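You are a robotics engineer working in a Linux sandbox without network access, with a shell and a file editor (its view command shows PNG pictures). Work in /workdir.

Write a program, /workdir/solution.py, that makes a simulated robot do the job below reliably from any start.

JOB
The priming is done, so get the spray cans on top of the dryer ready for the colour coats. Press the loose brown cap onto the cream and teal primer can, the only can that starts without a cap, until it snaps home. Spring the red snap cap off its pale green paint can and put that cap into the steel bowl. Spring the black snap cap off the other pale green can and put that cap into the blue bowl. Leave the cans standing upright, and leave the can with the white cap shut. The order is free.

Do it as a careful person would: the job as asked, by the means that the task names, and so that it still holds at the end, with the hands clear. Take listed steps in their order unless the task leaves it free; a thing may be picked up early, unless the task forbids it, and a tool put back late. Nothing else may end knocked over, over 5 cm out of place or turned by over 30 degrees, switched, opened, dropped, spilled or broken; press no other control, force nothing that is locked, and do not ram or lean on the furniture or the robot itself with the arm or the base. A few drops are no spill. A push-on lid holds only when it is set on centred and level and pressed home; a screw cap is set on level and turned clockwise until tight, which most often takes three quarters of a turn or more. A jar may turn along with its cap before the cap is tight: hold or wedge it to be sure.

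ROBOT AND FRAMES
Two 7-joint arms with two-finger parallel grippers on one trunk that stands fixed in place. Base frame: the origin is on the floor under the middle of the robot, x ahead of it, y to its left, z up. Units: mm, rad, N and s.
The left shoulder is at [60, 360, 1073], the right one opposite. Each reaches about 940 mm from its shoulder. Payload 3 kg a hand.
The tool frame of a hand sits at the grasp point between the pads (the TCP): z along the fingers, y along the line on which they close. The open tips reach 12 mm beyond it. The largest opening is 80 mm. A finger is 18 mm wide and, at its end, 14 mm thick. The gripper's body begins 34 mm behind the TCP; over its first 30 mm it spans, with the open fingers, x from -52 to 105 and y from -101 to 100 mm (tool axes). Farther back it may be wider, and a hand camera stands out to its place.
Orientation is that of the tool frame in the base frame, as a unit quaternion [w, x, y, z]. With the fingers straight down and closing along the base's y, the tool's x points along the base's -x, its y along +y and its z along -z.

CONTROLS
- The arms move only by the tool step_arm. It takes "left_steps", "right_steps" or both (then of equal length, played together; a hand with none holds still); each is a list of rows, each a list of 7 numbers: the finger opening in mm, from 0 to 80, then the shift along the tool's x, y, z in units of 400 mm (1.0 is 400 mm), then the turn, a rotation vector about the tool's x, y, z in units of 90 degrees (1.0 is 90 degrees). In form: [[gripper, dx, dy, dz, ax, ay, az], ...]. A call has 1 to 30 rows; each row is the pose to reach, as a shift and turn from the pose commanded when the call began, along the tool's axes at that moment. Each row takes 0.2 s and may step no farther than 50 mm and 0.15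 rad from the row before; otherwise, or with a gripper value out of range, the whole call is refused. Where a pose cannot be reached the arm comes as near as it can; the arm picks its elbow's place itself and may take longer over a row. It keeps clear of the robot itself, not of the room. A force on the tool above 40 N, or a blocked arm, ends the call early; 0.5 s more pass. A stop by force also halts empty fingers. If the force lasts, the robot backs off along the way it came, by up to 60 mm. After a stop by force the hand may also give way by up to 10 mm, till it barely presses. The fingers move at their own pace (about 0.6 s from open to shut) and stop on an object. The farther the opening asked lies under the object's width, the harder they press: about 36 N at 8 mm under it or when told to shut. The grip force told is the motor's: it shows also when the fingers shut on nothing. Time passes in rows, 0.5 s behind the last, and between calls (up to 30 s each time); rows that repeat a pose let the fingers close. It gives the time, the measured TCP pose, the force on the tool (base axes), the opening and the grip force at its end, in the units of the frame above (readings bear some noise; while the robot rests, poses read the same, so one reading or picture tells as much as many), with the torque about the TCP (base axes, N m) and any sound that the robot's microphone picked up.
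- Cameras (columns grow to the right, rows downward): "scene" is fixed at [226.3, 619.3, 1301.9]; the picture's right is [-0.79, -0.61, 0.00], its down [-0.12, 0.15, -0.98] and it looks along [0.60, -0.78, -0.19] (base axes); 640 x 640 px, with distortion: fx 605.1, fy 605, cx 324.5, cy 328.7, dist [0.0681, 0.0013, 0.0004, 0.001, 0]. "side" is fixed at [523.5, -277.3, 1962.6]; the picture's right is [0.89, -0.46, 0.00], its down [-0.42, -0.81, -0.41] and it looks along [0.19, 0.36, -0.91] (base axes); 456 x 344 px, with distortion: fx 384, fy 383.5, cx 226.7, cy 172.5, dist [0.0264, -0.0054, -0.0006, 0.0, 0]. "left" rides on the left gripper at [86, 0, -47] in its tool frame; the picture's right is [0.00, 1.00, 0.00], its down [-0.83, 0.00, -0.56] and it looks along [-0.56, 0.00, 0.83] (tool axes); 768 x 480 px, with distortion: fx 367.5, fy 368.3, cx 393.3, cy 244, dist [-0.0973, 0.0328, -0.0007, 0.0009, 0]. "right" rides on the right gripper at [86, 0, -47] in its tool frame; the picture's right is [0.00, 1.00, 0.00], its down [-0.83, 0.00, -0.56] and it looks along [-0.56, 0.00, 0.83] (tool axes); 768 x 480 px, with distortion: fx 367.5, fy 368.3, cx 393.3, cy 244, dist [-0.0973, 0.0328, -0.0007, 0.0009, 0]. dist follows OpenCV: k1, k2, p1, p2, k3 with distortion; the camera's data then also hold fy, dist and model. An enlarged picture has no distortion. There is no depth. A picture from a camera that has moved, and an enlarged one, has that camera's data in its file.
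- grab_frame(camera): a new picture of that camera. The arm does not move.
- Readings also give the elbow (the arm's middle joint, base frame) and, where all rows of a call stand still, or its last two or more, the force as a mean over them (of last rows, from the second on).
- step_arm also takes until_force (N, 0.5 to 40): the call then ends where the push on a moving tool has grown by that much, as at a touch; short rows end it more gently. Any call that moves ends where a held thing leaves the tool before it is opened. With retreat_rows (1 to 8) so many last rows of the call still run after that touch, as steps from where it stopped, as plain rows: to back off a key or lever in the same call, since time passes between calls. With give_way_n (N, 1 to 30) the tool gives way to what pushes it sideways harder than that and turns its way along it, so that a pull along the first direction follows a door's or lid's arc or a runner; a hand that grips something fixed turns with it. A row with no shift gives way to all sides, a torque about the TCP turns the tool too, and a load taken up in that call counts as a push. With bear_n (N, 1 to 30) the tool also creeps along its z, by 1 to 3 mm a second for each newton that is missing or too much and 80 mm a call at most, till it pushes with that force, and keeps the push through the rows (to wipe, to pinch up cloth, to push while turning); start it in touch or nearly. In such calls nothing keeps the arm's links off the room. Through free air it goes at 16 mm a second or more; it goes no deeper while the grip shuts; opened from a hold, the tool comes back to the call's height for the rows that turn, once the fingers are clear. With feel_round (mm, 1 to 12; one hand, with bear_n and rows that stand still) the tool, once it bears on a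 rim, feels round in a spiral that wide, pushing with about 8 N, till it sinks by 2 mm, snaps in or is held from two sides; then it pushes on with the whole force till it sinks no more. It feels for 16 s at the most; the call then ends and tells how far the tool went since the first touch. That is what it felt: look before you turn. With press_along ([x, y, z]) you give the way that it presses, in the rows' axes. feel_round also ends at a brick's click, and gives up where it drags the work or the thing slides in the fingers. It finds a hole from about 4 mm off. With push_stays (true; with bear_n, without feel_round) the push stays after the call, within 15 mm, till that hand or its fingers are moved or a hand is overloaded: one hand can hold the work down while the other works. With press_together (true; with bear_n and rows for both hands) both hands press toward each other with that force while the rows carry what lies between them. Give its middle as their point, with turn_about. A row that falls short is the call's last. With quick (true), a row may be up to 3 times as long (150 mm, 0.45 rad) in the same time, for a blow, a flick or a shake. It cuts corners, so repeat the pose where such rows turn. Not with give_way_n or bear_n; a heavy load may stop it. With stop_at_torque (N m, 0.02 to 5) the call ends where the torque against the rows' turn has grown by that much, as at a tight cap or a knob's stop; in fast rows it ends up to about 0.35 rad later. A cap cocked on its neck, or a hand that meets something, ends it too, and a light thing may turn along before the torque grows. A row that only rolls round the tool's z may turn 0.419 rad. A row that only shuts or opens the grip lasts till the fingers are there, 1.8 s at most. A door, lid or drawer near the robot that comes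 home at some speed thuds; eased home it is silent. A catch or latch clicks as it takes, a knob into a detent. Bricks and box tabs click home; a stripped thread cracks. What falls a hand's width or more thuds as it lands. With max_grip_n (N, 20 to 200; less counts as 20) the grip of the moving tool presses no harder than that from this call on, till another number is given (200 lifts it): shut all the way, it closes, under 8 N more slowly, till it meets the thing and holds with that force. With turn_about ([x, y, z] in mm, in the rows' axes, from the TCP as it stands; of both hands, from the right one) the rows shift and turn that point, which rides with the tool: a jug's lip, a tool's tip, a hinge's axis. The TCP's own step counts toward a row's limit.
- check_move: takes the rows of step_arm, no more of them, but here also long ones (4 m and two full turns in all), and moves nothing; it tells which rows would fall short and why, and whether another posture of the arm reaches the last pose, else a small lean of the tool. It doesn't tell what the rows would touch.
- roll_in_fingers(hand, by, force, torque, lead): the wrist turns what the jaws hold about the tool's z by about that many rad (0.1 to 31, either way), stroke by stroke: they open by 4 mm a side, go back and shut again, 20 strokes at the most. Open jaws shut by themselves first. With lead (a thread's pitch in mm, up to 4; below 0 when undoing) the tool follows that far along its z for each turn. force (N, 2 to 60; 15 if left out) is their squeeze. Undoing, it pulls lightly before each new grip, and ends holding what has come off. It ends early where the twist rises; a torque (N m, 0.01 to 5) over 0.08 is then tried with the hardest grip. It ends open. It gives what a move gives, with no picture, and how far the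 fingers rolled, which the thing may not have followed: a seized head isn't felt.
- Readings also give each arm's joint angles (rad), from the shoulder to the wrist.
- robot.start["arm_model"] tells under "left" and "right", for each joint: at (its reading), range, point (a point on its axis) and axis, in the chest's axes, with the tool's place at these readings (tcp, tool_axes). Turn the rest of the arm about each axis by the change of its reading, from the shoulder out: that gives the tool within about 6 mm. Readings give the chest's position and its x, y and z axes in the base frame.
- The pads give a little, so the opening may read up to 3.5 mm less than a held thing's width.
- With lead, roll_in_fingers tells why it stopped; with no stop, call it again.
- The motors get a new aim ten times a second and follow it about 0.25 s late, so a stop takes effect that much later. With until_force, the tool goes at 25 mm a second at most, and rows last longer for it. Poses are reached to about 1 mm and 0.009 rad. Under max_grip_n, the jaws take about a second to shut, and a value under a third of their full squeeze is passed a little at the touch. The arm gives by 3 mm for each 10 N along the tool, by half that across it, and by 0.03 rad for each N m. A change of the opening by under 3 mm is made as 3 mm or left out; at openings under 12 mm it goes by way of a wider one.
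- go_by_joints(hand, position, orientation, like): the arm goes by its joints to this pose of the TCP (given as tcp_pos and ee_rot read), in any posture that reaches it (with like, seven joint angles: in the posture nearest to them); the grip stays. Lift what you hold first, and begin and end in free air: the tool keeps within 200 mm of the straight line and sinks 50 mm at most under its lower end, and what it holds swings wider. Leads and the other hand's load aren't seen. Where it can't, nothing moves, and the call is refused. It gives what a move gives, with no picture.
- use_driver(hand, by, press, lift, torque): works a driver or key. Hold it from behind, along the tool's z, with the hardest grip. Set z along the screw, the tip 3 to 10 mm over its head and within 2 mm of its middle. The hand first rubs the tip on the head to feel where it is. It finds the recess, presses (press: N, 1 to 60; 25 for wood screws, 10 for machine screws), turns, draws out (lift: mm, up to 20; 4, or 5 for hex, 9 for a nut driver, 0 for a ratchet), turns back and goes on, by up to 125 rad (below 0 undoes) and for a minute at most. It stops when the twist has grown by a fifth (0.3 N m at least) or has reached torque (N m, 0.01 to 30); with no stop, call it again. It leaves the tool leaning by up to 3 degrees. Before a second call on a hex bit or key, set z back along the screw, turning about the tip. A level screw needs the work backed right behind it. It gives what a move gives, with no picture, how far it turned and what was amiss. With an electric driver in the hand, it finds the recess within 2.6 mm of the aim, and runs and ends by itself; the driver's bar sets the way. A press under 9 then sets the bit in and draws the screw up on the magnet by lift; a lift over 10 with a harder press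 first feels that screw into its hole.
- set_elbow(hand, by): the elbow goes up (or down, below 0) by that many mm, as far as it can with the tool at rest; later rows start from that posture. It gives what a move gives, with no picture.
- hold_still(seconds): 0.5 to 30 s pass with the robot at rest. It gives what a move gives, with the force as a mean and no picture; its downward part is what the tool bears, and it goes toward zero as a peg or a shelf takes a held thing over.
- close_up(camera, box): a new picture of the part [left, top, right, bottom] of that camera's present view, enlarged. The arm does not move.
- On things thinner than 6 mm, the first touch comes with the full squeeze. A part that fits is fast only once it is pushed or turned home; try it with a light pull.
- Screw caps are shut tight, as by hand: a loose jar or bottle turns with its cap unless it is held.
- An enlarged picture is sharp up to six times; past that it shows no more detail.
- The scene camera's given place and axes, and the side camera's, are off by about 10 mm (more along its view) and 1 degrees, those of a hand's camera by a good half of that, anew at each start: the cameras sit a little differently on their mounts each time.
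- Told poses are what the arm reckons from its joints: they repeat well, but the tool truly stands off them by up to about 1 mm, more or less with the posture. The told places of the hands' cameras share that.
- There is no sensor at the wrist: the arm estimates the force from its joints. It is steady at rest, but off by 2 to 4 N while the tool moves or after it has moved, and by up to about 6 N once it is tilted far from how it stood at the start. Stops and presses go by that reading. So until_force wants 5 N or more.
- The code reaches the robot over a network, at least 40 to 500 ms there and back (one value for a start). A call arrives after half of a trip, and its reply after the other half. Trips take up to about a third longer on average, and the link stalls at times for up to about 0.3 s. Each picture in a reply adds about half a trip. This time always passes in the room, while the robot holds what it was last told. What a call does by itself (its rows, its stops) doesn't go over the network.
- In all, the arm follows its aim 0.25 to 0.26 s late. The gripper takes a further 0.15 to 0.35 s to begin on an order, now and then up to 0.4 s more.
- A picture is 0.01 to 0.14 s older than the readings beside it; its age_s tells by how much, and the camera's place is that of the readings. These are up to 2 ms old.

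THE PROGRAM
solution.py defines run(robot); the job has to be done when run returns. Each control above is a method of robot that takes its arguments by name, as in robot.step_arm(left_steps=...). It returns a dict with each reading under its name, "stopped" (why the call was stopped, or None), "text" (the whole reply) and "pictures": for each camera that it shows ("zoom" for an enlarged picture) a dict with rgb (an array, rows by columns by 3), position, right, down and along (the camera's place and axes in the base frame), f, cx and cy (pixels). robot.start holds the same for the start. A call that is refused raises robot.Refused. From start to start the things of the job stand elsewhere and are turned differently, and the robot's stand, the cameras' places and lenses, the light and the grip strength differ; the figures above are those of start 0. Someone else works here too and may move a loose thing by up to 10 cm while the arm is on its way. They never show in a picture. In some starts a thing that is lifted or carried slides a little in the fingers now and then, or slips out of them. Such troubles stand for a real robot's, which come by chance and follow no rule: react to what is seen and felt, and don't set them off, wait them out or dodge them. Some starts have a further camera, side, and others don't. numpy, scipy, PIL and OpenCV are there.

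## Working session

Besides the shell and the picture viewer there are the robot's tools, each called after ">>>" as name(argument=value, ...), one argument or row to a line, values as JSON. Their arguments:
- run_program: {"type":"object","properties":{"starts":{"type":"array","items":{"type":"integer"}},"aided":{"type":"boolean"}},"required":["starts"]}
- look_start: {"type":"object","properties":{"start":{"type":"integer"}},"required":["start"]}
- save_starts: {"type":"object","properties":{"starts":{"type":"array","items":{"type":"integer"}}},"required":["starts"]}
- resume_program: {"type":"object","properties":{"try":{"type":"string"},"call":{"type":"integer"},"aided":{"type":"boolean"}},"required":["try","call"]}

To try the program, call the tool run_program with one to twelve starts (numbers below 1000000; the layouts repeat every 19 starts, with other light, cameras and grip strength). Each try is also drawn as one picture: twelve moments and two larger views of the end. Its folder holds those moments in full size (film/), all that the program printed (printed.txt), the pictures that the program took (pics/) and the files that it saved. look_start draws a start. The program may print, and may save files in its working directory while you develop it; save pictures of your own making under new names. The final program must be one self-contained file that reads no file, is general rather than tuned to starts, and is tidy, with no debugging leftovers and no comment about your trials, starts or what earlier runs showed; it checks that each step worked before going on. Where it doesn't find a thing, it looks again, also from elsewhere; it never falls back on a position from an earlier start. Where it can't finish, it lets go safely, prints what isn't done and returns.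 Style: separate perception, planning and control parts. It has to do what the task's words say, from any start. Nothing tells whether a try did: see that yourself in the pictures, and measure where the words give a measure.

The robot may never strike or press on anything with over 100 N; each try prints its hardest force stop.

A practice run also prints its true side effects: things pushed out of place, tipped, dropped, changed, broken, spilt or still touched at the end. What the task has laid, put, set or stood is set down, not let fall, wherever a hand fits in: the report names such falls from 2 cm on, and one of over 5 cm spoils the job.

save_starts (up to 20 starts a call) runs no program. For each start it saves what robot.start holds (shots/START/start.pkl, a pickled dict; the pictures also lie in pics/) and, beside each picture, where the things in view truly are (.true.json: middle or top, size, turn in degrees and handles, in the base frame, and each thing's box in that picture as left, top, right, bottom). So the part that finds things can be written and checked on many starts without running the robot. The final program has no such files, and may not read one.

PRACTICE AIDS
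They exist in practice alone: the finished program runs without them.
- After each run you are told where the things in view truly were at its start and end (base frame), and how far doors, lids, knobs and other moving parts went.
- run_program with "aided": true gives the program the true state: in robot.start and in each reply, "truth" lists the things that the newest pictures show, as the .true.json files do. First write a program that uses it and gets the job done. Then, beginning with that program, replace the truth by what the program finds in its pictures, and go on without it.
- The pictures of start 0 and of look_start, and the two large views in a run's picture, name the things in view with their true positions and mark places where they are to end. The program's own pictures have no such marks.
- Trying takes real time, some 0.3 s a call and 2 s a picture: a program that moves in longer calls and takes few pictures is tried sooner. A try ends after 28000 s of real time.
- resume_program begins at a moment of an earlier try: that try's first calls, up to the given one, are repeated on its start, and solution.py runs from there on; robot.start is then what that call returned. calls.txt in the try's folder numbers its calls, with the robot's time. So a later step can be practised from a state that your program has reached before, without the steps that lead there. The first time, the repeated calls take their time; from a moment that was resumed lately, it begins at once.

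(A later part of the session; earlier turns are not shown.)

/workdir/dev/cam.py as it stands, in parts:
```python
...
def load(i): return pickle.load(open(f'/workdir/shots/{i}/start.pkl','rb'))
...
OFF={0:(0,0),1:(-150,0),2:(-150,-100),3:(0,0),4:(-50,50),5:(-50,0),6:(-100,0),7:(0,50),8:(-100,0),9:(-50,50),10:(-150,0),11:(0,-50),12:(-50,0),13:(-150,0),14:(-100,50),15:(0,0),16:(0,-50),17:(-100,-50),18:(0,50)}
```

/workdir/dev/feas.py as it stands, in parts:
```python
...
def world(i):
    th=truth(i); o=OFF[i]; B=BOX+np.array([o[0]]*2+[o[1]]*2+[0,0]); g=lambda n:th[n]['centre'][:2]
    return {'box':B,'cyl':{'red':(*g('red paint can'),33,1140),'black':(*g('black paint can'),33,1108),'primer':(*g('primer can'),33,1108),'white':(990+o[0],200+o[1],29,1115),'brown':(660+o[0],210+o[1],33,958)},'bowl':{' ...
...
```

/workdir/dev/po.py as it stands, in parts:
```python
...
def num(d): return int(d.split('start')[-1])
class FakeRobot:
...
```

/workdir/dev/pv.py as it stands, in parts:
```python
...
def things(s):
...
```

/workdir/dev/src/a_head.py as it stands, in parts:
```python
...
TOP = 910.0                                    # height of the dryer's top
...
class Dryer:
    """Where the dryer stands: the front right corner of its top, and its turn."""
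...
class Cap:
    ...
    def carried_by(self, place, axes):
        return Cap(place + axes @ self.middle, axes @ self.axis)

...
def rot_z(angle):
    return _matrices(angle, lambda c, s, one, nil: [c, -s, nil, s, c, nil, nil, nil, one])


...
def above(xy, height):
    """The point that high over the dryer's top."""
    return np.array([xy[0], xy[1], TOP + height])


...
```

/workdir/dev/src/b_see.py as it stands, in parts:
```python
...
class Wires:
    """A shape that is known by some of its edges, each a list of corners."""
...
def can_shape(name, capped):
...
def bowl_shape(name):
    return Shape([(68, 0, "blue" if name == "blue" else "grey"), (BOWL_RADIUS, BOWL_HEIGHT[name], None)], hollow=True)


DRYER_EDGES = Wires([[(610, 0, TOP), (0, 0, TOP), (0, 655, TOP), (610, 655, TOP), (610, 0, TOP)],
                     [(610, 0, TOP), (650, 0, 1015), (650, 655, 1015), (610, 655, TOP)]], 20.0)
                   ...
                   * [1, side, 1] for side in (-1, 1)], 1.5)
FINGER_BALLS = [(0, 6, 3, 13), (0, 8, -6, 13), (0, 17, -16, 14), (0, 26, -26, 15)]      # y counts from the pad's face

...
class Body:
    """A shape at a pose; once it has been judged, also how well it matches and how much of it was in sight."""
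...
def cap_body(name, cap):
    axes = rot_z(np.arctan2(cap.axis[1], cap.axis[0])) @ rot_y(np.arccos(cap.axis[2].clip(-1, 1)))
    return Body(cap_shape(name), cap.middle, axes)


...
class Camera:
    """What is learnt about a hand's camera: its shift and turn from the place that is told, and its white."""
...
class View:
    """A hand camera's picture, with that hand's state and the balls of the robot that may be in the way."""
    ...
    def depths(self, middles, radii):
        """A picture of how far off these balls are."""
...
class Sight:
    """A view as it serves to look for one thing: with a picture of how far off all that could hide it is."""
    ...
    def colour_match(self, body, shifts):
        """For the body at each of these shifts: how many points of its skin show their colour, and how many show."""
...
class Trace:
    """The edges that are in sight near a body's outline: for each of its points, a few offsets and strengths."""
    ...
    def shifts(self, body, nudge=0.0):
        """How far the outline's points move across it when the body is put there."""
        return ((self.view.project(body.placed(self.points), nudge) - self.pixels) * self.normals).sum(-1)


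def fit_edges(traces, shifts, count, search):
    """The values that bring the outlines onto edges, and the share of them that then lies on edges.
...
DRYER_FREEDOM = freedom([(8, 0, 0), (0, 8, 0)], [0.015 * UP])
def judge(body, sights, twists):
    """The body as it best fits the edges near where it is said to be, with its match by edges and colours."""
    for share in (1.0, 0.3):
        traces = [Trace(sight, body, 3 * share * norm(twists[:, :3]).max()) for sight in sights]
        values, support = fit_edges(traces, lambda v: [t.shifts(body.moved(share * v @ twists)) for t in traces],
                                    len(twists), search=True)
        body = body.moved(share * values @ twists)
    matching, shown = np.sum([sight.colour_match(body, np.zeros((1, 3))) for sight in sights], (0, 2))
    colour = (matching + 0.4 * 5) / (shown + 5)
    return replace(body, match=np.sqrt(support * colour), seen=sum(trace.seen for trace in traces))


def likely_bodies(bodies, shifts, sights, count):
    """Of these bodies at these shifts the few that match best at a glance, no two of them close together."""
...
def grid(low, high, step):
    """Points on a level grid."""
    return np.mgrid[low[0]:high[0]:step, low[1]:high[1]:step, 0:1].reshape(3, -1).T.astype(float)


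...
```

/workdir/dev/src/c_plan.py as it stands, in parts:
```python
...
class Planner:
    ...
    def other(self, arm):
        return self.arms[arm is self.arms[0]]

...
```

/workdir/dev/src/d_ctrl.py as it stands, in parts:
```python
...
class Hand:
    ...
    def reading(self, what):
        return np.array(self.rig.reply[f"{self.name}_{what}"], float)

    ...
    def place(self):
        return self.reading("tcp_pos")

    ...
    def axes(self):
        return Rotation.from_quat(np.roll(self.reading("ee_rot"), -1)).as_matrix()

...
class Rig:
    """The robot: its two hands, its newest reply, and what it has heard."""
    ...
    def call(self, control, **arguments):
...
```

```bash
cd /workdir && sed -n 298,395p dev/src/c_plan.py; cat dev/xeyes.py dev/xlog.py dev/mk.sh
```

```text
            chosen.append(reach)
    return chosen


@dataclass
class Family:
    """Tool poses that would do for a step. poses(values) gives places, axes, the ways back, and merits."""
    title: str
    low: tuple
    high: tuple
    poses: object
    cans: tuple = ()           # the cans and caps that the hand is meant to come close to
    caps: tuple = ()
    enough: float = 30.0

    def near(self, space):
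        return replace(space, world=space.world.without(self.cans, self.caps), grasp=None)

    def pose(self, reach):
        """Place, axes and way back of the member that corresponds to a reach."""
        places, axes, backs, _ = self.poses(*np.clip(reach.values[:-1], self.low, self.high)[:, None])
        return places[0], axes[0], np.reshape(backs, 3)


GRIP_DEPTH = 12.0              # the tool's point lies this far under the top of an upright cap that it grips
PALM_ROOM = 28.0               # and the cap may reach this far behind it
STEEPEST_GRIP = 0.8
CAN_AHEAD = 3.0                # a can's axis lies this far beyond the tool's point in a side grip
OVER_CAP, BEFORE_CAN, OVER_BOWL = 66.0, 90.0, 75.0     # lengths of the straight ways in
HOLD_REACH = 870.0             # a can this near to its shoulder is easy for a hand to hold


def usual_grasp(tilt):
    """Where a cap is to lie in the tool's frame: gripped near the end that faces the palm, and clear of the palm."""
    axis = np.stack([np.sin(tilt), 0 * tilt, -np.cos(tilt)], -1)
    along = (CAP_HEIGHT / 2 - GRIP_DEPTH) * np.clip(3 * np.cos(tilt), -1, 1)
    behind = CAP_HEIGHT / 2 * abs(np.cos(tilt)) - along * np.cos(tilt) + CAP_RADIUS * abs(np.sin(tilt))
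    return Cap(np.multiply.outer(np.maximum(behind - PALM_ROOM, 0), UP) - np.expand_dims(along, -1) * axis, axis)


def cap_grips(world, name, tilt, urge=60.0):
    """Grips across a cap's diameter, best liked when the cap would be upright at that tilt of the tool."""
    cap = world.cap(name)

    def poses(yaw, swing):
        if abs(cap.axis[2]) < 0.7:
            yaw = np.arctan2(cap.axis[1], cap.axis[0]) + np.pi * (yaw > 0)
        axes = tool_axes(yaw, swing)
        held = np.arctan2(axes[..., 0] @ cap.axis, -axes[..., 2] @ cap.axis)
        return cap.middle - turn(axes, usual_grasp(held).middle), axes, OVER_CAP * UP, -urge * abs(wrap(held - tilt))
    return Family(f"the {name} can's cap", (-np.pi, -STEEPEST_GRIP), (np.pi, STEEPEST_GRIP), poses,
                  cans=(name,) * (name in world.capped), caps=(name,))


def side_grips(arm, world, name):
    """Level grips round a can's body, with the camera above."""
    xy = world.cans[name]

    def poses(yaw, dip, height):
        places = above(xy, 0) + height[:, None] * UP - CAN_AHEAD * heading(yaw)
        return places, tool_axes(yaw, np.pi / 2 - dip), -BEFORE_CAN * heading(yaw), -20 * dip
    bearing = arm.bearing(xy)
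    return Family(f"the {name} can's side", (bearing - 1.8, 0.0, 75.0), (bearing + 1.8, 0.1, SHOULDER[name] - 20),
                  poses, cans=(name,))


def cap_drops(title, xy, floor, grasp=None, urge=15.0):
    """Poses that stand a held cap near xy on a floor of that height or, if need be, just short of it."""
    def poses(yaw, tilt, x, y, short):
        held = grasp or usual_grasp(tilt.clip(-STEEPEST_GRIP, STEEPEST_GRIP))
        lean = abs(wrap(tilt - np.arctan2(held.axis[..., 0], -held.axis[..., 2])))
        off = 24 * np.stack([x, y, 0 * x], -1) / np.maximum(1, np.hypot(x, y))[:, None]
        height = CAP_HEIGHT / 2 * abs(np.cos(lean)) + CAP_RADIUS * np.sin(lean) + short.clip(0)
        axes = tool_axes(yaw, tilt)
        places = above(xy, floor) + off + height[:, None] * UP - turn(axes, held.middle)
        fall = 0.9 * short.clip(0) + 5 * (height - CAP_HEIGHT / 2 - 17).clip(0)
        return places, axes, OVER_BOWL * UP, -0.15 * norm(off) - urge * lean - fall - 4 * abs(tilt - 0.2)
    return Family(title, (-np.pi, -0.9, -1.0, -1.0, -10.0), (np.pi, 0.95, 1.0, 1.0, 14.0), poses)


def cap_presses(world, name, grasp=None):
    """Poses that have a held cap level on its can."""
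    def poses(yaw, tilt):
        axes = tool_axes(yaw, tilt)
        places = world.seat(name).middle - turn(axes, (grasp or usual_grasp(tilt)).middle)
        return places, axes, OVER_CAP * UP, -3 * abs(tilt - 0.25)
    tilts = (grasp.tilt, grasp.tilt) if grasp else (-0.2, STEEPEST_GRIP)
    return Family(f"the {name} can's top", (-np.pi, tilts[0]), (np.pi, tilts[1]), poses, cans=(name,))


def deliveries(world, name, grasp=None):
    """Poses that have a cap at its goal. With no grasp given, each has the grasp that suits it."""
    if name in BOWL_FOR:
        return cap_drops(f"the {BOWL_FOR[name]} bowl", world.bowls[BOWL_FOR[name]], BOWL_FLOOR, grasp)
    return cap_presses(world, name, grasp)


def waiting_places(world, tilt):

import pickle
KEY={(695.0, -215.0): (0, 0), (496.0, -186.0): (-150, 0), (490.0, -436.0): (-150, -100), (695.0, -256.0): (0, 0), (616.0, -29.0): (-50, 50), (599.0, -89.0): (-50, 0), (648.0, -109.0): (-100, 0), (668.0, -1.0): (0, 50), (568.0, -235.0): (-100, 0), (631.0, -261.0): (-50, 50), (504.0, -229.0): (-150, 0), (727.0, -309.0): (0, -50), (623.0, -52.0): (-50, 0), (661.0, 5.0): (-150, 0), (579.0, -10.0): (-100, 50), (669.0, -262.0): (0, 0), (636.0, -105.0): (0, -50), (624.0, -316.0): (-100, -50), (664.0, -287.0): (0, 50)}
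TN={'primer':'primer can','red':'red paint can','black':'black paint can','steel':'dog food bowl','blue':'dog water bowl','white':'seal conditioner can'}
class Eyes:
    def __init__(s,rig):
        s.rig=rig; s.truth={t['name']:t for t in rig.robot.start['truth']}; s.fresh={}
        p=s.truth['red paint can']['centre']; s.off=np.array(KEY[min(KEY,key=lambda k:abs(k[0]-p[0])+abs(k[1]-p[1]))],float)
        s.truth.setdefault('primer can cap',dict(centre=[*(s.off+[660,210]),934],tilt=0,yaw=0)); s.truth.setdefault('seal conditioner can',dict(centre=[*(s.off+[990,200]),1010]))
    def find_dryer(s): return Dryer(s.off+[500,-370],0.)
    def view(s,hand):
        r=s.rig.call('grab_frame',camera=hand.name); s.truth.update({t['name']:t for t in r['truth']})
        return hand
    def calibrate(s,v): pass
    def follow(s,W,views):
        g=lambda n:np.array(s.truth[TN[n]]['centre'][:2],float)
        for n in ('primer','red','black','white'):
            if n in W.cans and norm(W.cans[n]-g(n))>6: print('MOVED',n,W.cans[n],g(n),s.rig.reply['t'])
            W.cans[n]=g(n)
        for n in ('steel','blue'):
            if n in W.bowls and norm(W.bowls[n]-g(n))>6: print('MOVED',n,W.bowls[n],g(n),s.rig.reply['t'])
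            W.bowls[n]=g(n)
        for n in list(W.caps):
            t=s.truth[TN[n]+' cap']
            if t['centre'][2]<970:
                if norm(W.caps[n].middle-t['centre'])>6: print('MOVED cap',n,W.caps[n].middle,t,s.rig.reply['t'])
                W.caps[n]=Cap(np.array(t['centre'],float),UP)
        for h in views:
            if h.grasp:
                t=s.truth[TN[h.cap_name]+' cap']; m=(np.array(t['centre'])-h.place)@h.axes
                if norm(m-h.grasp.middle)>2.5: print('SLID',h.cap_name,h.grasp.middle,m,t['tilt'],s.rig.reply['t'])
                if norm(m)<40: h.grasp=Cap(m*[1,0,1],h.grasp.axis)
    def take_stock(s,W,views):
        for n in ('red','black','primer'):
            t=s.truth[TN[n]+' cap']
            if t['centre'][2]<1000: W.capped.discard(n); W.caps[n]=Cap(np.array(t['centre'],float),UP)
            else: W.capped.add(n); W.caps.pop(n,None)
        s.follow(W,[]); return []


np.set_printoptions(precision=1,suppress=True,linewidth=200)
def _wrap(cls,name,fmt):
    f=getattr(cls,name)
    def g(self,*a,**k):
        try: print(' ',name,fmt(self,*a),flush=True)
        except Exception as e: print(' ',name,'?',e)
        return f(self,*a,**k)
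    setattr(cls,name,g)
_t=lambda j:j.rig.reply['t']
_wrap(Job,'carry_out',lambda j,p:(_t(j),p.name,p.arm.name,round(float(p.tilt),2),round(float(p.merit)),p.moves,p.to_goal))
_wrap(Job,'move_can',lambda j,n,g:(_t(j),n,j.world.cans[n],g))
_call=Rig.call; _log=open('log.txt','w'); _shots=[]
def _logged(self,control,**a):
    try: r=_call(self,control,**a)
    except Trouble as e:
        print('   REFUSED',control,e); raise
    h=a.get('hand') or a.get('camera') or ('left' if 'left_steps' in a else 'right'); q=self.reply
    if control=='grab_frame':
        _shots.append(dict(cam=h,picture={k:v for k,v in r['pictures'][h].items() if k!='rgb'},n=_logged.n+1,reply={k:v for k,v in q.items() if k not in('pictures','truth','text')},truth=r.get('truth'),grasp={n:(x.cap_name,x.grasp and (x.grasp.middle,x.grasp.axis)) for n,x in self.hands.items()}))
        pickle.dump(_shots,open('shots.pkl','wb'))
    _logged.n+=1
    dev=abs(np.array(q[h+'_joint angles'])-a['like']).max() if 'like' in a else 0
    if dev>0.3: print('   DEVIATED',_logged.n,round(dev,2),np.round(a['like'],2).tolist())
    extra=[l for l in r['text'].split('\n') if l.startswith(('heard','stopped'))]
    if extra: print('   ',_logged.n,h,[e[:90] for e in extra])
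    print(_logged.n,q['t'],control,h,q[h+'_tcp_pos'],'F',q[h+'_contact_force'],'w',q[h+'_gripper_width'],q[h+'_gripper_force'],round(dev,2) or '',extra or '',[(t['name'],t['centre'],t['tilt']) for t in r.get('truth',[]) if ' can' in t['name'] and 'seal' not in t['name']] if control=='grab_frame' else '',file=_log,flush=True)
    return r
_logged.n=0; Rig.call=_logged
import pickle
#!/bin/bash
cd /workdir; S=dev/src
case $1 in
 truth) cat $S/a_head.py $S/c_plan.py $S/d_ctrl.py dev/xeyes.py $S/e_job.py dev/xlog.py > solution.py;;
 log) cat $S/a_head.py $S/b_see.py $S/c_plan.py $S/d_ctrl.py $S/e_job.py dev/xlog.py > solution.py;;
 final) cat $S/a_head.py $S/b_see.py $S/c_plan.py $S/d_ctrl.py $S/e_job.py > solution.py;;
esac
python -c "import ast;ast.parse(open('/workdir/solution.py').read())"; wc -l solution.py
```

```bash
cd /workdir && cat dev/po.py dev/data.py dev/mp.py dev/off.py dev/tplan.py; ls runs | tail -40; df -h . | tail -1
```

```text
import sys,time; sys.path.insert(0,'/workdir/dev')
from data import *
from cam import OFF
from functools import cache,cached_property
for f in ('a_head','b_see','c_plan','d_ctrl'): exec(compile(open(f'/workdir/dev/src/{f}.py').read(),f,'exec'))
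np.set_printoptions(precision=1,suppress=True,linewidth=200)
I=np.eye(3); M=pickle.load(open('/workdir/dev/mounts.pkl','rb'))
TN={'primer':'primer can','red':'red paint can','black':'black paint can','steel':'dog food bowl','blue':'dog water bowl'}
def num(d): return int(d.split('start')[-1])
class FakeRobot:
    class Refused(Exception): pass
    def __init__(s,i): s.start=pickle.load(open(f'/workdir/shots/{i}/start.pkl','rb'))
    def grab_frame(s,camera): return {'text':'','pictures':{camera:{**s.shot['picture'],'rgb':rgb(s.shot)}}}
    def hold_still(s,seconds): return {**s.shot['reply'],'text':''}
def setshot(rig,s,believed=True):
    r=dict(s['reply']); h=s['cam']; p=s['picture']
    A=np.column_stack([p[k] for k in ('right','down','along')])@np.array([[0,1,0],[-np.cos(.594),0,-np.sin(.594)],[-np.sin(.594),0,np.cos(.594)]])
    st=rig.robot.start; q=st['pictures'][h]; A0=Rotation.from_quat(np.roll(st[h+'_ee_rot'],-1)).as_matrix()
    A=np.column_stack([p[k] for k in ('right','down','along')])@np.column_stack([q[k] for k in ('right','down','along')]).T@A0
    r[h+'_tcp_pos']=p['position']-A@((q['position']-np.array(st[h+'_tcp_pos']))@A0); r[h+'_ee_rot']=np.roll(Rotation.from_matrix(A).as_quat(),1)
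    s['reply']=rig.reply=r; rig.robot.shot=s
    for n,hand in rig.hands.items():
        hand.cap_name,g=s['grasp'][n]; hand.grasp=g and Cap(*g); hand.opening=SHUT if r[n+'_gripper_width']<75 else OPEN
    return rig.hands[h]
def overlay(v,bodies,z=1,box=None,gam=0.8):
    im=(255*(v.picture['rgb'][:,:,::-1]/255.)**gam).astype(np.uint8); x0,y0=0,0
    if box: x0,y0,x1,y1=box; im=im[y0:y1,x0:x1]
    im=cv2.resize(im,None,fx=z,fy=z,interpolation=cv2.INTER_CUBIC)
    for b in bodies:
        p,_=b.shape.outline((v.eye-b.place)@b.axes)
        for u in v.project(b.placed(p)):
            u=(u-[x0,y0]+0.5)*z-0.5
            if abs(u).max()<5000: cv2.circle(im,tuple(np.round(u*16).astype(int).tolist()),18,(255,0,255),-1,cv2.LINE_AA,4)
    return im
def tile(ims,cols,f='/tmp/a.png'):
    while len(ims)%cols: ims.append(ims[0]*0)
    cv2.imwrite(f,np.vstack([np.hstack(ims[i:i+cols]) for i in range(0,len(ims),cols)]))
import pickle,glob,json,os,numpy as np,cv2
def runs(pat='01[123]_*'):
    return sorted(glob.glob('/workdir/runs/'+pat),key=lambda d:int(d.split('start')[-1]))
def shots(d,limit=70):
    S=pickle.load(open(d+'/shots.pkl','rb')); F=[f for f in sorted(glob.glob(d+'/pics/*.png')) if not os.path.basename(f).startswith('000')]
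    known={}; out=[]
    for s,f in zip(S,F):
        assert f.endswith(s['cam']+'.png'),(d,f,s['n'])
        j=json.load(open(f[:-4]+'.json'))
        assert abs(np.array(j['position'])-s['picture']['position']).max()<0.2,(f,s['n'])
        s['file']=f; s['seen']={t['name']:t for t in s['truth'] or []}; known={**known,**s['seen']}; s['known']=known; out.append(s)
    return out[:limit]
def rgb(s): return np.ascontiguousarray(cv2.imread(s['file'])[:,:,::-1])
import sys,cv2,numpy as np,glob
# montage: mp.py out cols w file...
out,cols,w=sys.argv[1],int(sys.argv[2]),int(sys.argv[3]); ims=[]
for f in sys.argv[4:]:
    im=cv2.imread(f); im=cv2.resize(im,(w,int(w*480/768)),interpolation=cv2.INTER_AREA); cv2.putText(im,f.split('/')[-1][:-4],(5,18),0,0.6,(0,0,255),2); ims.append(im)
while len(ims)%cols: ims.append(ims[0]*0)
cv2.imwrite(out,np.vstack([np.hstack(ims[r:r+cols]) for r in range(0,len(ims),cols)]))
import sys; sys.path.insert(0,'/workdir/dev')
import cam
from cam import load,truth,OFF
for f in ('a_head','b_see','c_plan','d_ctrl','e_job'):
    try: exec(compile(open(f'/workdir/dev/src/{f}.py').read(),f,'exec'))
    except FileNotFoundError: pass
np.set_printoptions(precision=2,suppress=True,linewidth=200)
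TN={'primer':'primer can','red':'red paint can','black':'black paint can','steel':'dog food bowl','blue':'dog water bowl'}
def tworld(i):
    th=truth(i%19); g=lambda n:np.array(th[n]['centre'][:2]); o=np.array(OFF[i%19],float)
    return World(Dryer(o+[500,-370],0.),{**{n:g(TN[n]) for n in('primer','red','black')},'white':o+[990,200]},{n:g(TN[n]) for n in('steel','blue')},{'primer':Cap(above(o+[660,210],24),UP)})
ST=load(0); AL,AR=Arm('left',ST),Arm('right',ST)
exec(open('/workdir/dev/off.py').read())
import time
seed=int(sys.argv[2]) if len(sys.argv)>2 else 0
rng=np.random.default_rng(seed)
def limiter(sp,way):
    g=sp.gap(way).min(); W=sp.world; out=[]
    for n in W.cans:
        if replace(sp,world=W.without([n])).gap(way).min()>g+.5: out.append(n)
    for n in W.bowls:
        if replace(sp,world=replace(W,bowls={k:v for k,v in W.bowls.items() if k!=n})).gap(way).min()>g+.5: out.append(n)
    if sp.other and replace(sp,other=None).gap(way).min()>g+.5: out.append('arm')
    return f'{g:.0f}'+(''.join(out) if g<18 else '')
for i in eval(sys.argv[1]):
    W=tworld(i); t0=time.time(); print('== layout',i)
    todo=['red','black','primer']; P=Planner([AL,AR]); P.rng=rng
    for it in range(8):
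        if not todo: break
        cands=[n for n in todo if n!='primer'] or todo
        pl=list(attempts(P.plan,[(W,n) for n in cands]))
        if not pl: print('   NO PLAN',cands); todo=[t for t in todo if t not in cands]; continue
        d=max(pl,key=lambda p:p.merit); n=d.name
        msg=f'   {n} {d.arm.name} tilt {d.tilt or 0:.2f} merit {d.merit:.0f} '
        try:
            for c,g in d.moves.items():
                r=P.best_can_move(W,c,g); msg+=f'[move {c} {g-W.cans[c]} {r.arm.name} gap {r.gap:.0f} m {r.merit:.0f}] '; W=W.moved({c:g})
            o=AL if d.arm is AR else AR; fam=cap_grips(W,n,d.tilt)
            if n in W.capped:
                h,p=P.hold(Space(o,W),n,fam); msg+=f'hold {limiter(Space(o,W.without([n])),h.way)} '
                sp=Space(d.arm,W,o.balls(h.posture))
            else: sp=Space(d.arm,W); p=P.reach(sp,fam)
            msg+=f'pull {limiter(fam.near(sp),p.way)} tilt {p.values[1]:.2f} '
            g=usual_grasp(p.values[1]); W3=W.without(caps=[n])
            if not d.to_goal:
                sp=np.mgrid[135:560:20,60:590:20].reshape(2,-1).T+W.dryer.corner; k=(np.minimum(standing_room(W3,sp),110)-0.2*norm(sp-[550,0])).argmax(); W3.caps[n]=Cap(above(sp[k],24),UP); W=W3; print(msg,'PUT DOWN',sp[k]); continue
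            fam=deliveries(W3,n,g)
            sp=Space(d.arm,W3,None,g); r=P.reach(sp,fam); msg+=f'drop {limiter(fam.near(sp),r.way)} tilt {r.values[1]:.2f} room {d.arm.joint_room(r.way).min():.2f}'+(f' short {r.values[4]:.0f}' if n!='primer' and r.values[4]>0.5 else '')
            print(msg); W=W3; todo.remove(n)
        except Trouble as e: print(msg,'FAIL',e)
    print('   time',round(time.time()-t0,1),flush=True)
002_start0
003_start0
004_start0
005_start0
006_start0
007_start0
008_start0
009_start0
010_start0
011_start0
012_start11
012_start12
012_start13
012_start16
012_start5
012_start8
013_start1
013_start10
013_start14
013_start15
013_start17
013_start18
013_start2
013_start3
013_start4
013_start6
013_start7
013_start9
/dev/vda        252G  2.3G   79G   3% /
```

```bash
cd /workdir && ls runs/013_start3/pics | head -12 && python dev/mp.py /tmp/a.png 3 640 runs/013_start3/pics/000_left.png $(ls runs/013_start3/pics/*.png | grep -v 000_ | head -8); cat dev/pv.py; python - <<'E'
import pickle,numpy as np
np.set_printoptions(precision=3,suppress=True,linewidth=200)
M=pickle.load(open('dev/mounts.pkl','rb'))
for k,v in list(M.items())[:4]: print(k,v)
E
```

```text
000_left.json
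000_left.png
000_right.json
000_right.png
000_scene.json
000_scene.png
000_side.json
000_side.png
004_left.json
004_left.png
006_right.json
006_right.png
import sys; sys.path.insert(0,'/workdir/dev')
from data import *
from scipy.ndimage import maximum_filter1d
for f in ('src/a_head','b1'): exec(compile(open(f'/workdir/dev/{f}.py').read(),f,'exec'))
np.set_printoptions(precision=2,suppress=True,linewidth=200)
I=np.eye(3)
CAPP=[(32.5,-24,None),(31.5,20.5,None),(29.3,24,None)]
DOME=[(33,0,None),(30,3,None),(25.5,14.5,None),(15,25,None),(14.8,27.5,None),(6.7,27.5,None),(6.7,44,None)]
def can(n,capped):
    s=SHOULDER[n]
    return Shape([(33,0,None)]+([(r,z+s+24,c) for r,z,c in CAPP] if capped else [(r,z+s,c) for r,z,c in DOME]),lines=[1])
CAP=Shape(CAPP)
def bowl(n): return Shape([(68,0,None),(85,BOWL_HEIGHT[n],None)],lines=[1])
TN={'primer':'primer can','red':'red paint can','black':'black paint can','steel':'dog food bowl','blue':'dog water bowl'}
def things(s):
    k=s['known']; out={}
    for n in ('primer','red','black'):
        c=k.get(TN[n]+' cap'); xy=np.array(k[TN[n]]['centre'][:2])
        capped=c is not None and abs(c['centre'][2]-TOP-SHOULDER[n]-24)<4 and norm(xy-c['centre'][:2])<5
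        out[n]=(can(n,capped),above(xy,0))
        if c and c['centre'][2]<940 and c['tilt']<3: out[n+' cap']=(CAP,np.array(c['centre']))
    for n in ('steel','blue'): out[n]=(bowl(n),above(k[TN[n]]['centre'],0))
    return out
def mkview(s,mounts):
    v=View({**s['picture'],'rgb':rgb(s)},mounts[s['cam']]); v.s=s; v.name=s['cam']; return v
def overlay(v,items,z=1,box=None,gam=0.8):
    im=(255*(v.picture['rgb'][:,:,::-1]/255.)**gam).astype(np.uint8); x0,y0=0,0
    if box: x0,y0,x1,y1=box; im=im[y0:y1,x0:x1]
    im=cv2.resize(im,None,fx=z,fy=z,interpolation=cv2.INTER_CUBIC)
    for sh,pl,ax in items:
        p,_=sh.outline((v.eye-pl)@ax)
        for u in v.project(pl+p@ax.T):
            u=(u-[x0,y0]+0.5)*z-0.5
            if abs(u).max()<5000: cv2.circle(im,tuple(np.round(u*16).astype(int).tolist()),16,(255,0,255),-1,cv2.LINE_AA,4)
    return im
def truecal(d):
    S=shots(d); mounts={'left':np.zeros(6),'right':np.zeros(6)}; V=[mkview(s,mounts) for s in S[:46]]; sup={}
    for h in mounts:
        for it in range(3):
            T=[]
            for v in [v for v in V if v.name==h][:4 if it==0 else 99]:
                for n,(sh,pl) in things(v.s).items():
                    if norm(pl+100*UP-v.eye)>140: T.append((Trace(v,sh,pl,I,16 if it<2 else 5),pl))
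            val,su=fit_edges([t for t,_ in T],lambda x:np.concatenate([t.shifts(pl,I,x) for t,pl in T]),np.array([5,5,5,.01,.01,.01]),search=False)
            mounts[h]+=val; sup[h]=su.mean()
    return mounts,V,sup

def tool(s,h=None):
    r=s['reply']; h=h or s['cam']; return np.array(r[h+'_tcp_pos']),Rotation.from_quat(np.roll(r[h+'_ee_rot'],-1)).as_matrix()
/workdir/runs/011_start0 {'left': array([ 4.338,  0.943, -5.434,  0.002,  0.007,  0.012]), 'right': array([-3.78 ,  4.381, -1.473, -0.007,  0.008, -0.006])}
/workdir/runs/013_start1 {'left': array([ 0.887,  6.721, -3.836,  0.013, -0.005,  0.002]), 'right': array([ 0.223,  1.865,  7.251, -0.003,  0.   ,  0.003])}
/workdir/runs/013_start2 {'left': array([-2.283, -2.862, -9.719, -0.005,  0.011, -0.   ]), 'right': array([-0.633, -2.786,  2.228, -0.005,  0.014, -0.003])}
/workdir/runs/013_start3 {'left': array([-3.139, -0.412, -4.289,  0.008, -0.001,  0.011]), 'right': array([ 7.11 ,  0.163, -6.954, -0.003,  0.001,  0.003])}
```

View /tmp/a.png

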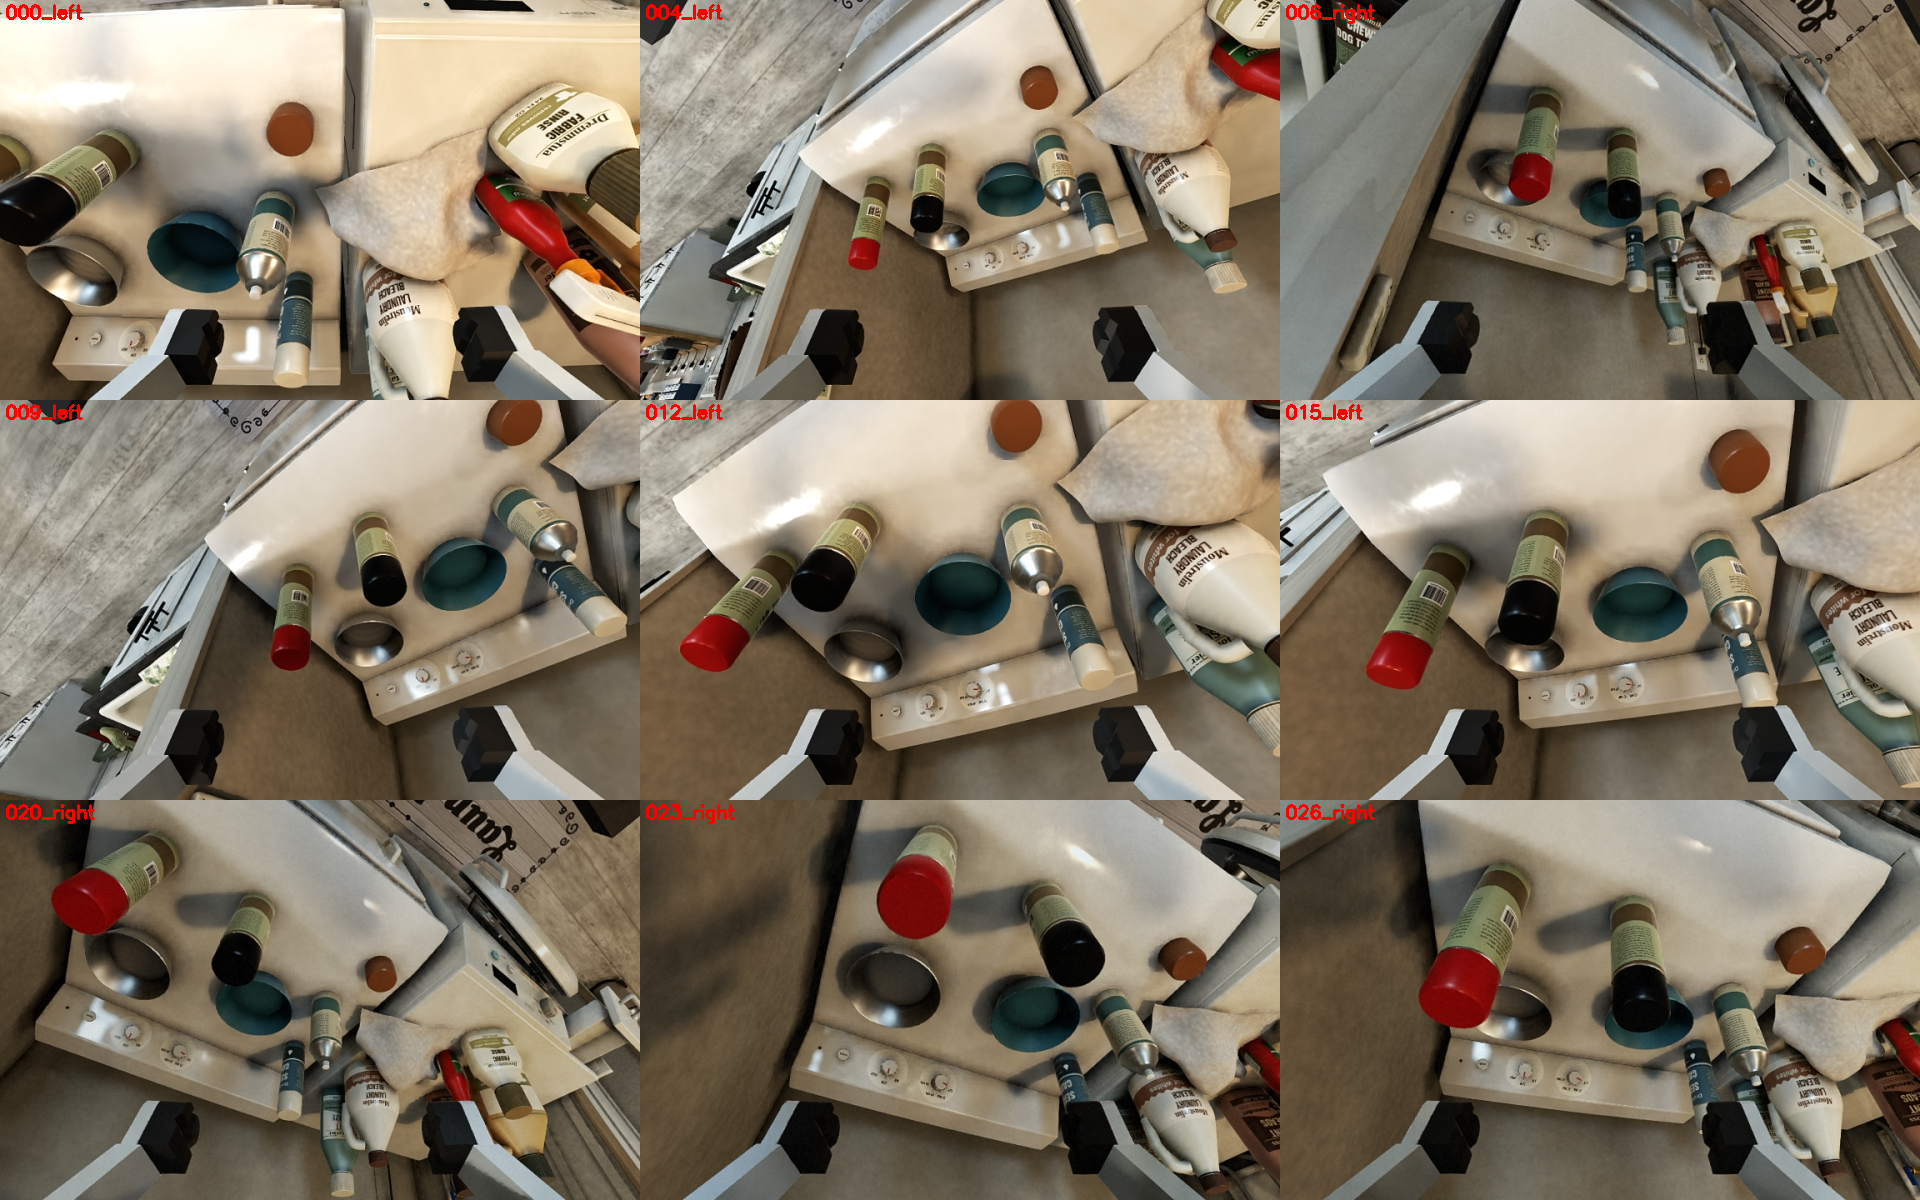

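```bash
cd /workdir && python - <<'E'
p='dev/src/b_see.py'; s=open(p).read()
a=s.index('DRYER_EDGES = '); b=s.index('FINGER_BALLS')
s=s[:a]+'''DRYER_EDGES = Wires([[(615, 0, TOP), (4, 0, TOP), (4, 655, TOP), (615, 655, TOP), (615, 0, TOP)],
                     [(615, 3, TOP), (657, 3, 1015), (685, 3, 1015), (685, 654, 1015), (657, 654, 1015),
                      (615, 654, TOP)], [(657, 3, 1015), (657, 654, 1015)]], 20.0)
PAD_EDGES = Wires([np.array([(10, 38.9, 8.45), (10, 48.6, 8.45), (10, 48.6, -5.7), (-8.6, 48.6, -5.7),
                             (-8.6, 40.2, -5.7), (-8.6, 40.2, 0)]) * [1, side, 1] for side in (-1, 1)], 1.5)
'''+s[b:]
s=s.rstrip('\n')+'''


def joined(balls):
    return tuple(np.concatenate(part) for part in zip(*balls))


def bodies_in(world):
    """The body of each thing, by its kind and name."""
    return {**{("can", name): Body(can_shape(name, name in world.capped), above(xy, 0))
               for name, xy in world.cans.items()},
            **{("bowl", name): Body(bowl_shape(name), above(xy, 0)) for name, xy in world.bowls.items()},
            **{("cap", name): cap_body(name, cap) for name, cap in world.caps.items()}}


def sights_past(world, views, *keys):
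    """The views with all that could be in the way, apart from these things."""
    others = [body.balls() for key, body in bodies_in(world).items() if key not in keys]
    return [Sight(view, view.depths(*joined([*view.robot_balls, *others]))) for view in views]


def dryer_body(dryer):
    return Body(DRYER_EDGES, np.append(dryer.corner, 0), rot_z(dryer.yaw))


def as_dryer(body):
    return Dryer(body.place[:2], np.arctan2(body.axes[1, 0], body.axes[0, 0]))


class Eyes:
    """Takes pictures with the hands' cameras and keeps the world up to date by them."""

    def __init__(self, rig):
        self.rig = rig
        self.cameras = {name: Camera() for name in rig.hands}

    def view(self, hand):
        self.rig.call("hold_still", seconds=0.5)
        picture = self.rig.call("grab_frame", camera=hand.name)["pictures"][hand.name]
        fingers, half = np.array(FINGER_BALLS, float), hand.reading("gripper_width") / 2
        balls = [(hand.place + ((fingers[:, :3] + [0, half, 0]) * [1, side, 1]) @ hand.axes.T, fingers[:, 3])
                 for side in (-1, 1)] + [self.rig.other(hand).balls()]
        if hand.grasp:
            balls.append(cap_body(hand.cap_name, hand.grasp.carried_by(hand.place, hand.axes)).balls())
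        return View(picture, self.cameras[hand.name], hand, balls)

    def fit_fingers(self, view):
        """Finds the camera's shift on its mount from where it sees the open fingers."""
        pads = Body(PAD_EDGES, view.place, view.axes)
        for size in (6.0, 2.0):
            trace = Trace(Sight(view), pads, 3 * size)
            values, support = fit_edges([trace], lambda v: [trace.shifts(pads, np.append(size * v, [0, 0, 0]))], 3, True)
            view.camera.mount[:3] += size * values
        return support

    def find_dryer(self, views):
        sights = [Sight(view, view.depths(*joined(view.robot_balls))) for view in views]
        bodies = [dryer_body(Dryer(np.zeros(2), yaw)) for yaw in np.linspace(-0.12, 0.12, 9)]
        likely = likely_bodies(bodies, grid((250, -600), (650, -150), 7), sights, 6)
        return [judge(body, sights, DRYER_FREEDOM) for body in likely]
'''
s=s.replace('''    matching, shown = np.sum([sight.colour_match(body, np.zeros((1, 3))) for sight in sights], (0, 2))
    colour = (matching + 0.4 * 5) / (shown + 5)
    return replace(body, match=np.sqrt(support * colour), seen=sum(trace.seen for trace in traces))''','''    matching, shown = np.sum([sight.colour_match(body, np.zeros((1, 3))) for sight in sights], (0, 2))
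    colour = (matching + 0.6 * 5) / (shown + 5)
    body = replace(body, match=np.sqrt(support * colour), seen=sum(trace.seen for trace in traces))
    body.parts = support, colour
    return body''')
open(p,'w').write(s)
E
cat > /tmp/t1.py <<'E'
exec(open('/workdir/dev/po.py').read())
for i in eval(sys.argv[1]):
    r=FakeRobot(i); rig=Rig(r); E=Eyes(rig); V=[]; t0=time.time()
    r.hold_still=lambda seconds:{**r.start}; r.grab_frame=lambda camera:r.start
    V=[E.view(h) for h in rig.hands.values()]
    sup=[E.fit_fingers(v) for v in V]
    d=[k for k in M if num(k)==i]
    B=sorted(E.find_dryer(V),key=lambda b:-b.match)
    print(i,np.round(sup,2)*100,[E.cameras[h].mount[:3]-M[d[0]][h][:3] for h in ('left','right')] if d else '',' | '.join(f'{as_dryer(b).corner-OFF[i%19]-[500,-370]} {as_dryer(b).yaw:.3f} {b.parts[0]:.2f} {b.seen:.1f}' for b in B[:3]),round(time.time()-t0,1))
E
OMP_NUM_THREADS=1 python /tmp/t1.py "range(20)"
```

```text
0 [72. 94.] [array([ 0.3, -0.3, -0.5]), array([ 1.4, -0.3,  0.8])] [ 3.5 -6.3] 0.006 0.38 1.5 | [ 4.3 -7.3] 0.009 0.38 1.6 | [-14.6  -1.9] -0.007 0.38 1.6 4.1
1 [95. 94.] [array([-1.8, -1.5,  0.1]), array([ 0. ,  0.1, -0.1])] [-2.3 -0.7] 0.002 0.44 1.4 | [ 9.5 -1.2] 0.004 0.42 1.5 | [10.7 -0.8] 0.003 0.42 1.5 4.0
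2 [97. 88.] [array([ 3.6,  0.1, -0.6]), array([1.5, 0.1, 0. ])] [-7.3 -1.5] -0.008 0.44 1.4 | [-6.4 -2.4] -0.006 0.43 1.4 | [  2.5 -22.3] 0.022 0.33 1.4 3.9
3 [87. 64.] [array([-1.2, -0.5,  0.2]), array([-3.6,  0.5,  4.1])] [-13.7  -3.5] 0.006 0.43 1.2 | [-14.5  -2.5] 0.004 0.43 1.2 | [-13.4  -3.6] 0.007 0.42 1.2 4.0
4 [92. 72.] [array([ 2.6,  0.1, -0.8]), array([ 1.5,  0.7, -0. ])] [-2.3 -0.8] -0.005 0.44 1.5 | [-2.6 -0.7] -0.005 0.43 1.5 | [-2.8 -0.5] -0.006 0.43 1.5 4.0
5 [85. 86.] [array([ 3.5,  1.2, -0.5]), array([ 0.6, -1. , -0.1])] [-6.2 -2.5] -0.006 0.40 1.4 | [-13.5  -1.5] -0.008 0.38 1.4 | [ -0.3 -23.7] 0.027 0.33 1.4 4.1
6 [44. 89.] [array([-8.1,  2.5, -9. ]), array([-0.2,  0.6,  0.3])] [-2.1  4.5] -0.007 0.45 1.3 | [-2.4  4.7] -0.007 0.44 1.3 | [  3.3 -13.4] 0.019 0.34 1.2 3.9
7 [95. 93.] [array([ 0.5, -0.1, -0.2]), array([ 2.2,  0.1, -0.2])] [-3.   5.2] 0.001 0.44 1.6 | [-6.7 -1.4] -0.010 0.42 1.6 | [-5.9  9.5] -0.007 0.42 1.6 3.9
8 [35. 89.] [array([ 7.8,  0.3, -1.3]), array([-0.3,  1. , -0.2])] [-8.7 -0.5] 0.007 0.41 1.4 | [-8.7 -0.4] 0.007 0.40 1.4 | [ 4.3 -2.5] 0.012 0.36 1.4 3.9
9 [43. 86.] [array([  3.4,  -0.2, -14.1]), array([ 0.4,  0.7, -0.6])] [-0.5  5.4] 0.005 0.30 1.6 | [-16.    2.9] -0.014 0.28 1.6 | [  0.  -31.9] 0.006 0.26 1.6 3.9
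10 [44. 39.] [array([ -4.4,  -6.2, -12.4]), array([ -0.2,   5. , -11.9])] [20.2 -9.5] -0.005 0.34 1.3 | [ 22.8 -36.4] 0.015 0.29 1.3 | [-15.5   8. ] -0.031 0.28 1.3 3.9
11 [89. 94.] [array([ 0.9, -1.1,  0.2]), array([ 2.4, -1. ,  1.1])] [-1.4 -1.8] -0.008 0.53 1.5 | [-1.5 -1.7] -0.008 0.53 1.5 | [-0.5 -3. ] -0.006 0.52 1.5 4.1
12 [30. 90.] [array([ -5.6,  19.9, -11.6]), array([ 1.3, -2.1,  1.2])] [13.7  0. ] -0.004 0.39 1.5 | [12.7  1.3] -0.007 0.38 1.5 | [ 14.4 -30. ] -0.001 0.34 1.5 3.9
13 [93. 90.] [array([-0.8,  1.9, -0. ]), array([ 1.4, -1.5, -0.2])] [1.9 2.4] -0.008 0.45 1.3 | [1.7 2.8] -0.009 0.44 1.3 | [37.3  0.2] 0.001 0.33 1.3 3.9
14 [93. 78.] [array([ 0.6, -0.4, -0.6]), array([ 0.2, -2.1,  0.8])] [ 5.8 -2.4] -0.007 0.39 1.4 | [ 11.  -13.1] 0.015 0.35 1.4 | [-16.8  -7.8] -0.006 0.31 1.3 3.9
15 [96. 94.] [array([ 1.6,  2.4, -0.7]), array([-0.9,  0.9, -0.1])] [-5.8  0.6] -0.001 0.43 1.6 | [-6.3  1.2] -0.003 0.43 1.6 | [ -5.1 -30.5] 0.001 0.35 1.6 4.0
16 [93. 91.] [array([ 0.7, -0.4,  0.2]), array([-0.1, -0.2, -0.4])] [-6.5  1.5] -0.005 0.48 1.6 | [-1.4  2. ] -0.007 0.47 1.6 | [-2.6  2.8] -0.009 0.47 1.6 3.8
17 [91. 91.] [array([1.3, 2.3, 0.2]), array([-0.4,  0.1, -0.2])] [-2.8  1.8] -0.008 0.41 1.5 | [-3.1  2.5] -0.010 0.41 1.5 | [10.2  2.5] -0.011 0.36 1.4 4.0
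18 [94. 88.] [array([0.9, 0.5, 2.1]), array([ 1.4,  0.2, -0.2])] [ 5.1 -1.9] -0.007 0.45 1.3 | [ 5.3 -2.2] -0.006 0.44 1.3 | [-14.9  -3.9] -0.002 0.37 1.4 3.9
19 [53. 95.]  [-12.    0.7] -0.002 0.42 1.6 | [-1.3 -4. ] 0.020 0.34 1.6 | [-18.4   6. ] -0.030 0.32 1.6 4.0
```

```bash
cd /workdir && python - <<'E'
import cv2,numpy as np
ims=[]
for i in (6,8,9,10,12,19):
    im=cv2.imread(f'shots/{i}/pics/000_left.png') if False else None
    import pickle; s=pickle.load(open(f'shots/{i}/start.pkl','rb'))
    im=s['pictures']['left']['rgb'][300:480,110:680,::-1]; ims.append((255*(im/255.)**0.6).astype(np.uint8))
cv2.imwrite('/tmp/a.png',np.vstack([np.hstack(ims[i:i+2]) for i in (0,2,4)]))
import pickle
M=pickle.load(open('dev/mounts.pkl','rb'))
for k,v in M.items(): print(k[-8:],v['left'][:3].round(1),v['right'][:3].round(1))
E
```

```text
1_start0 [ 4.3  0.9 -5.4] [-3.8  4.4 -1.5]
3_start1 [ 0.9  6.7 -3.8] [0.2 1.9 7.3]
3_start2 [-2.3 -2.9 -9.7] [-0.6 -2.8  2.2]
3_start3 [-3.1 -0.4 -4.3] [ 7.1  0.2 -7. ]
3_start4 [2.6 0.2 2. ] [-2.6  8.2 -2.7]
2_start5 [-0.2  2.4 -9.4] [1.7 2.2 2.5]
3_start6 [ 3.6 -1.3  9.4] [ 3.   3.8 -2.3]
3_start7 [-1.8  2.3  2. ] [-6.5  0.1 -0.2]
2_start8 [ -7.1  -2.9 -12.5] [-0.9 -1.8 -1.2]
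3_start9 [-4.2 -3.1  2. ] [-4.3  5.1  5.6]
_start10 [-0.7  1.1  6.1] [-2.4 -1.7 16.4]
_start11 [-4.3 -1.5  2. ] [  0.5   0.9 -12.2]
_start12 [ -0.1 -12.4   2.3] [-1.4  3.9 -5. ]
_start13 [ 0.5  0.9 -6. ] [-0.7  2.2 -5.4]
_start14 [ 2.1 -1.1 -0.5] [2.4 0.9 3.2]
_start15 [-6.1  1.1 -0.2] [-4.1  1.4 -0.5]
_start16 [-2.   1.7 -7.4] [ 2.2  3.5 -8.5]
_start17 [-7.1 -4.8 -9.2] [2.3 1.7 5.1]
_start18 [ 2.6 -1.3  3.5] [ 0.1  4.1 -1.4]
```

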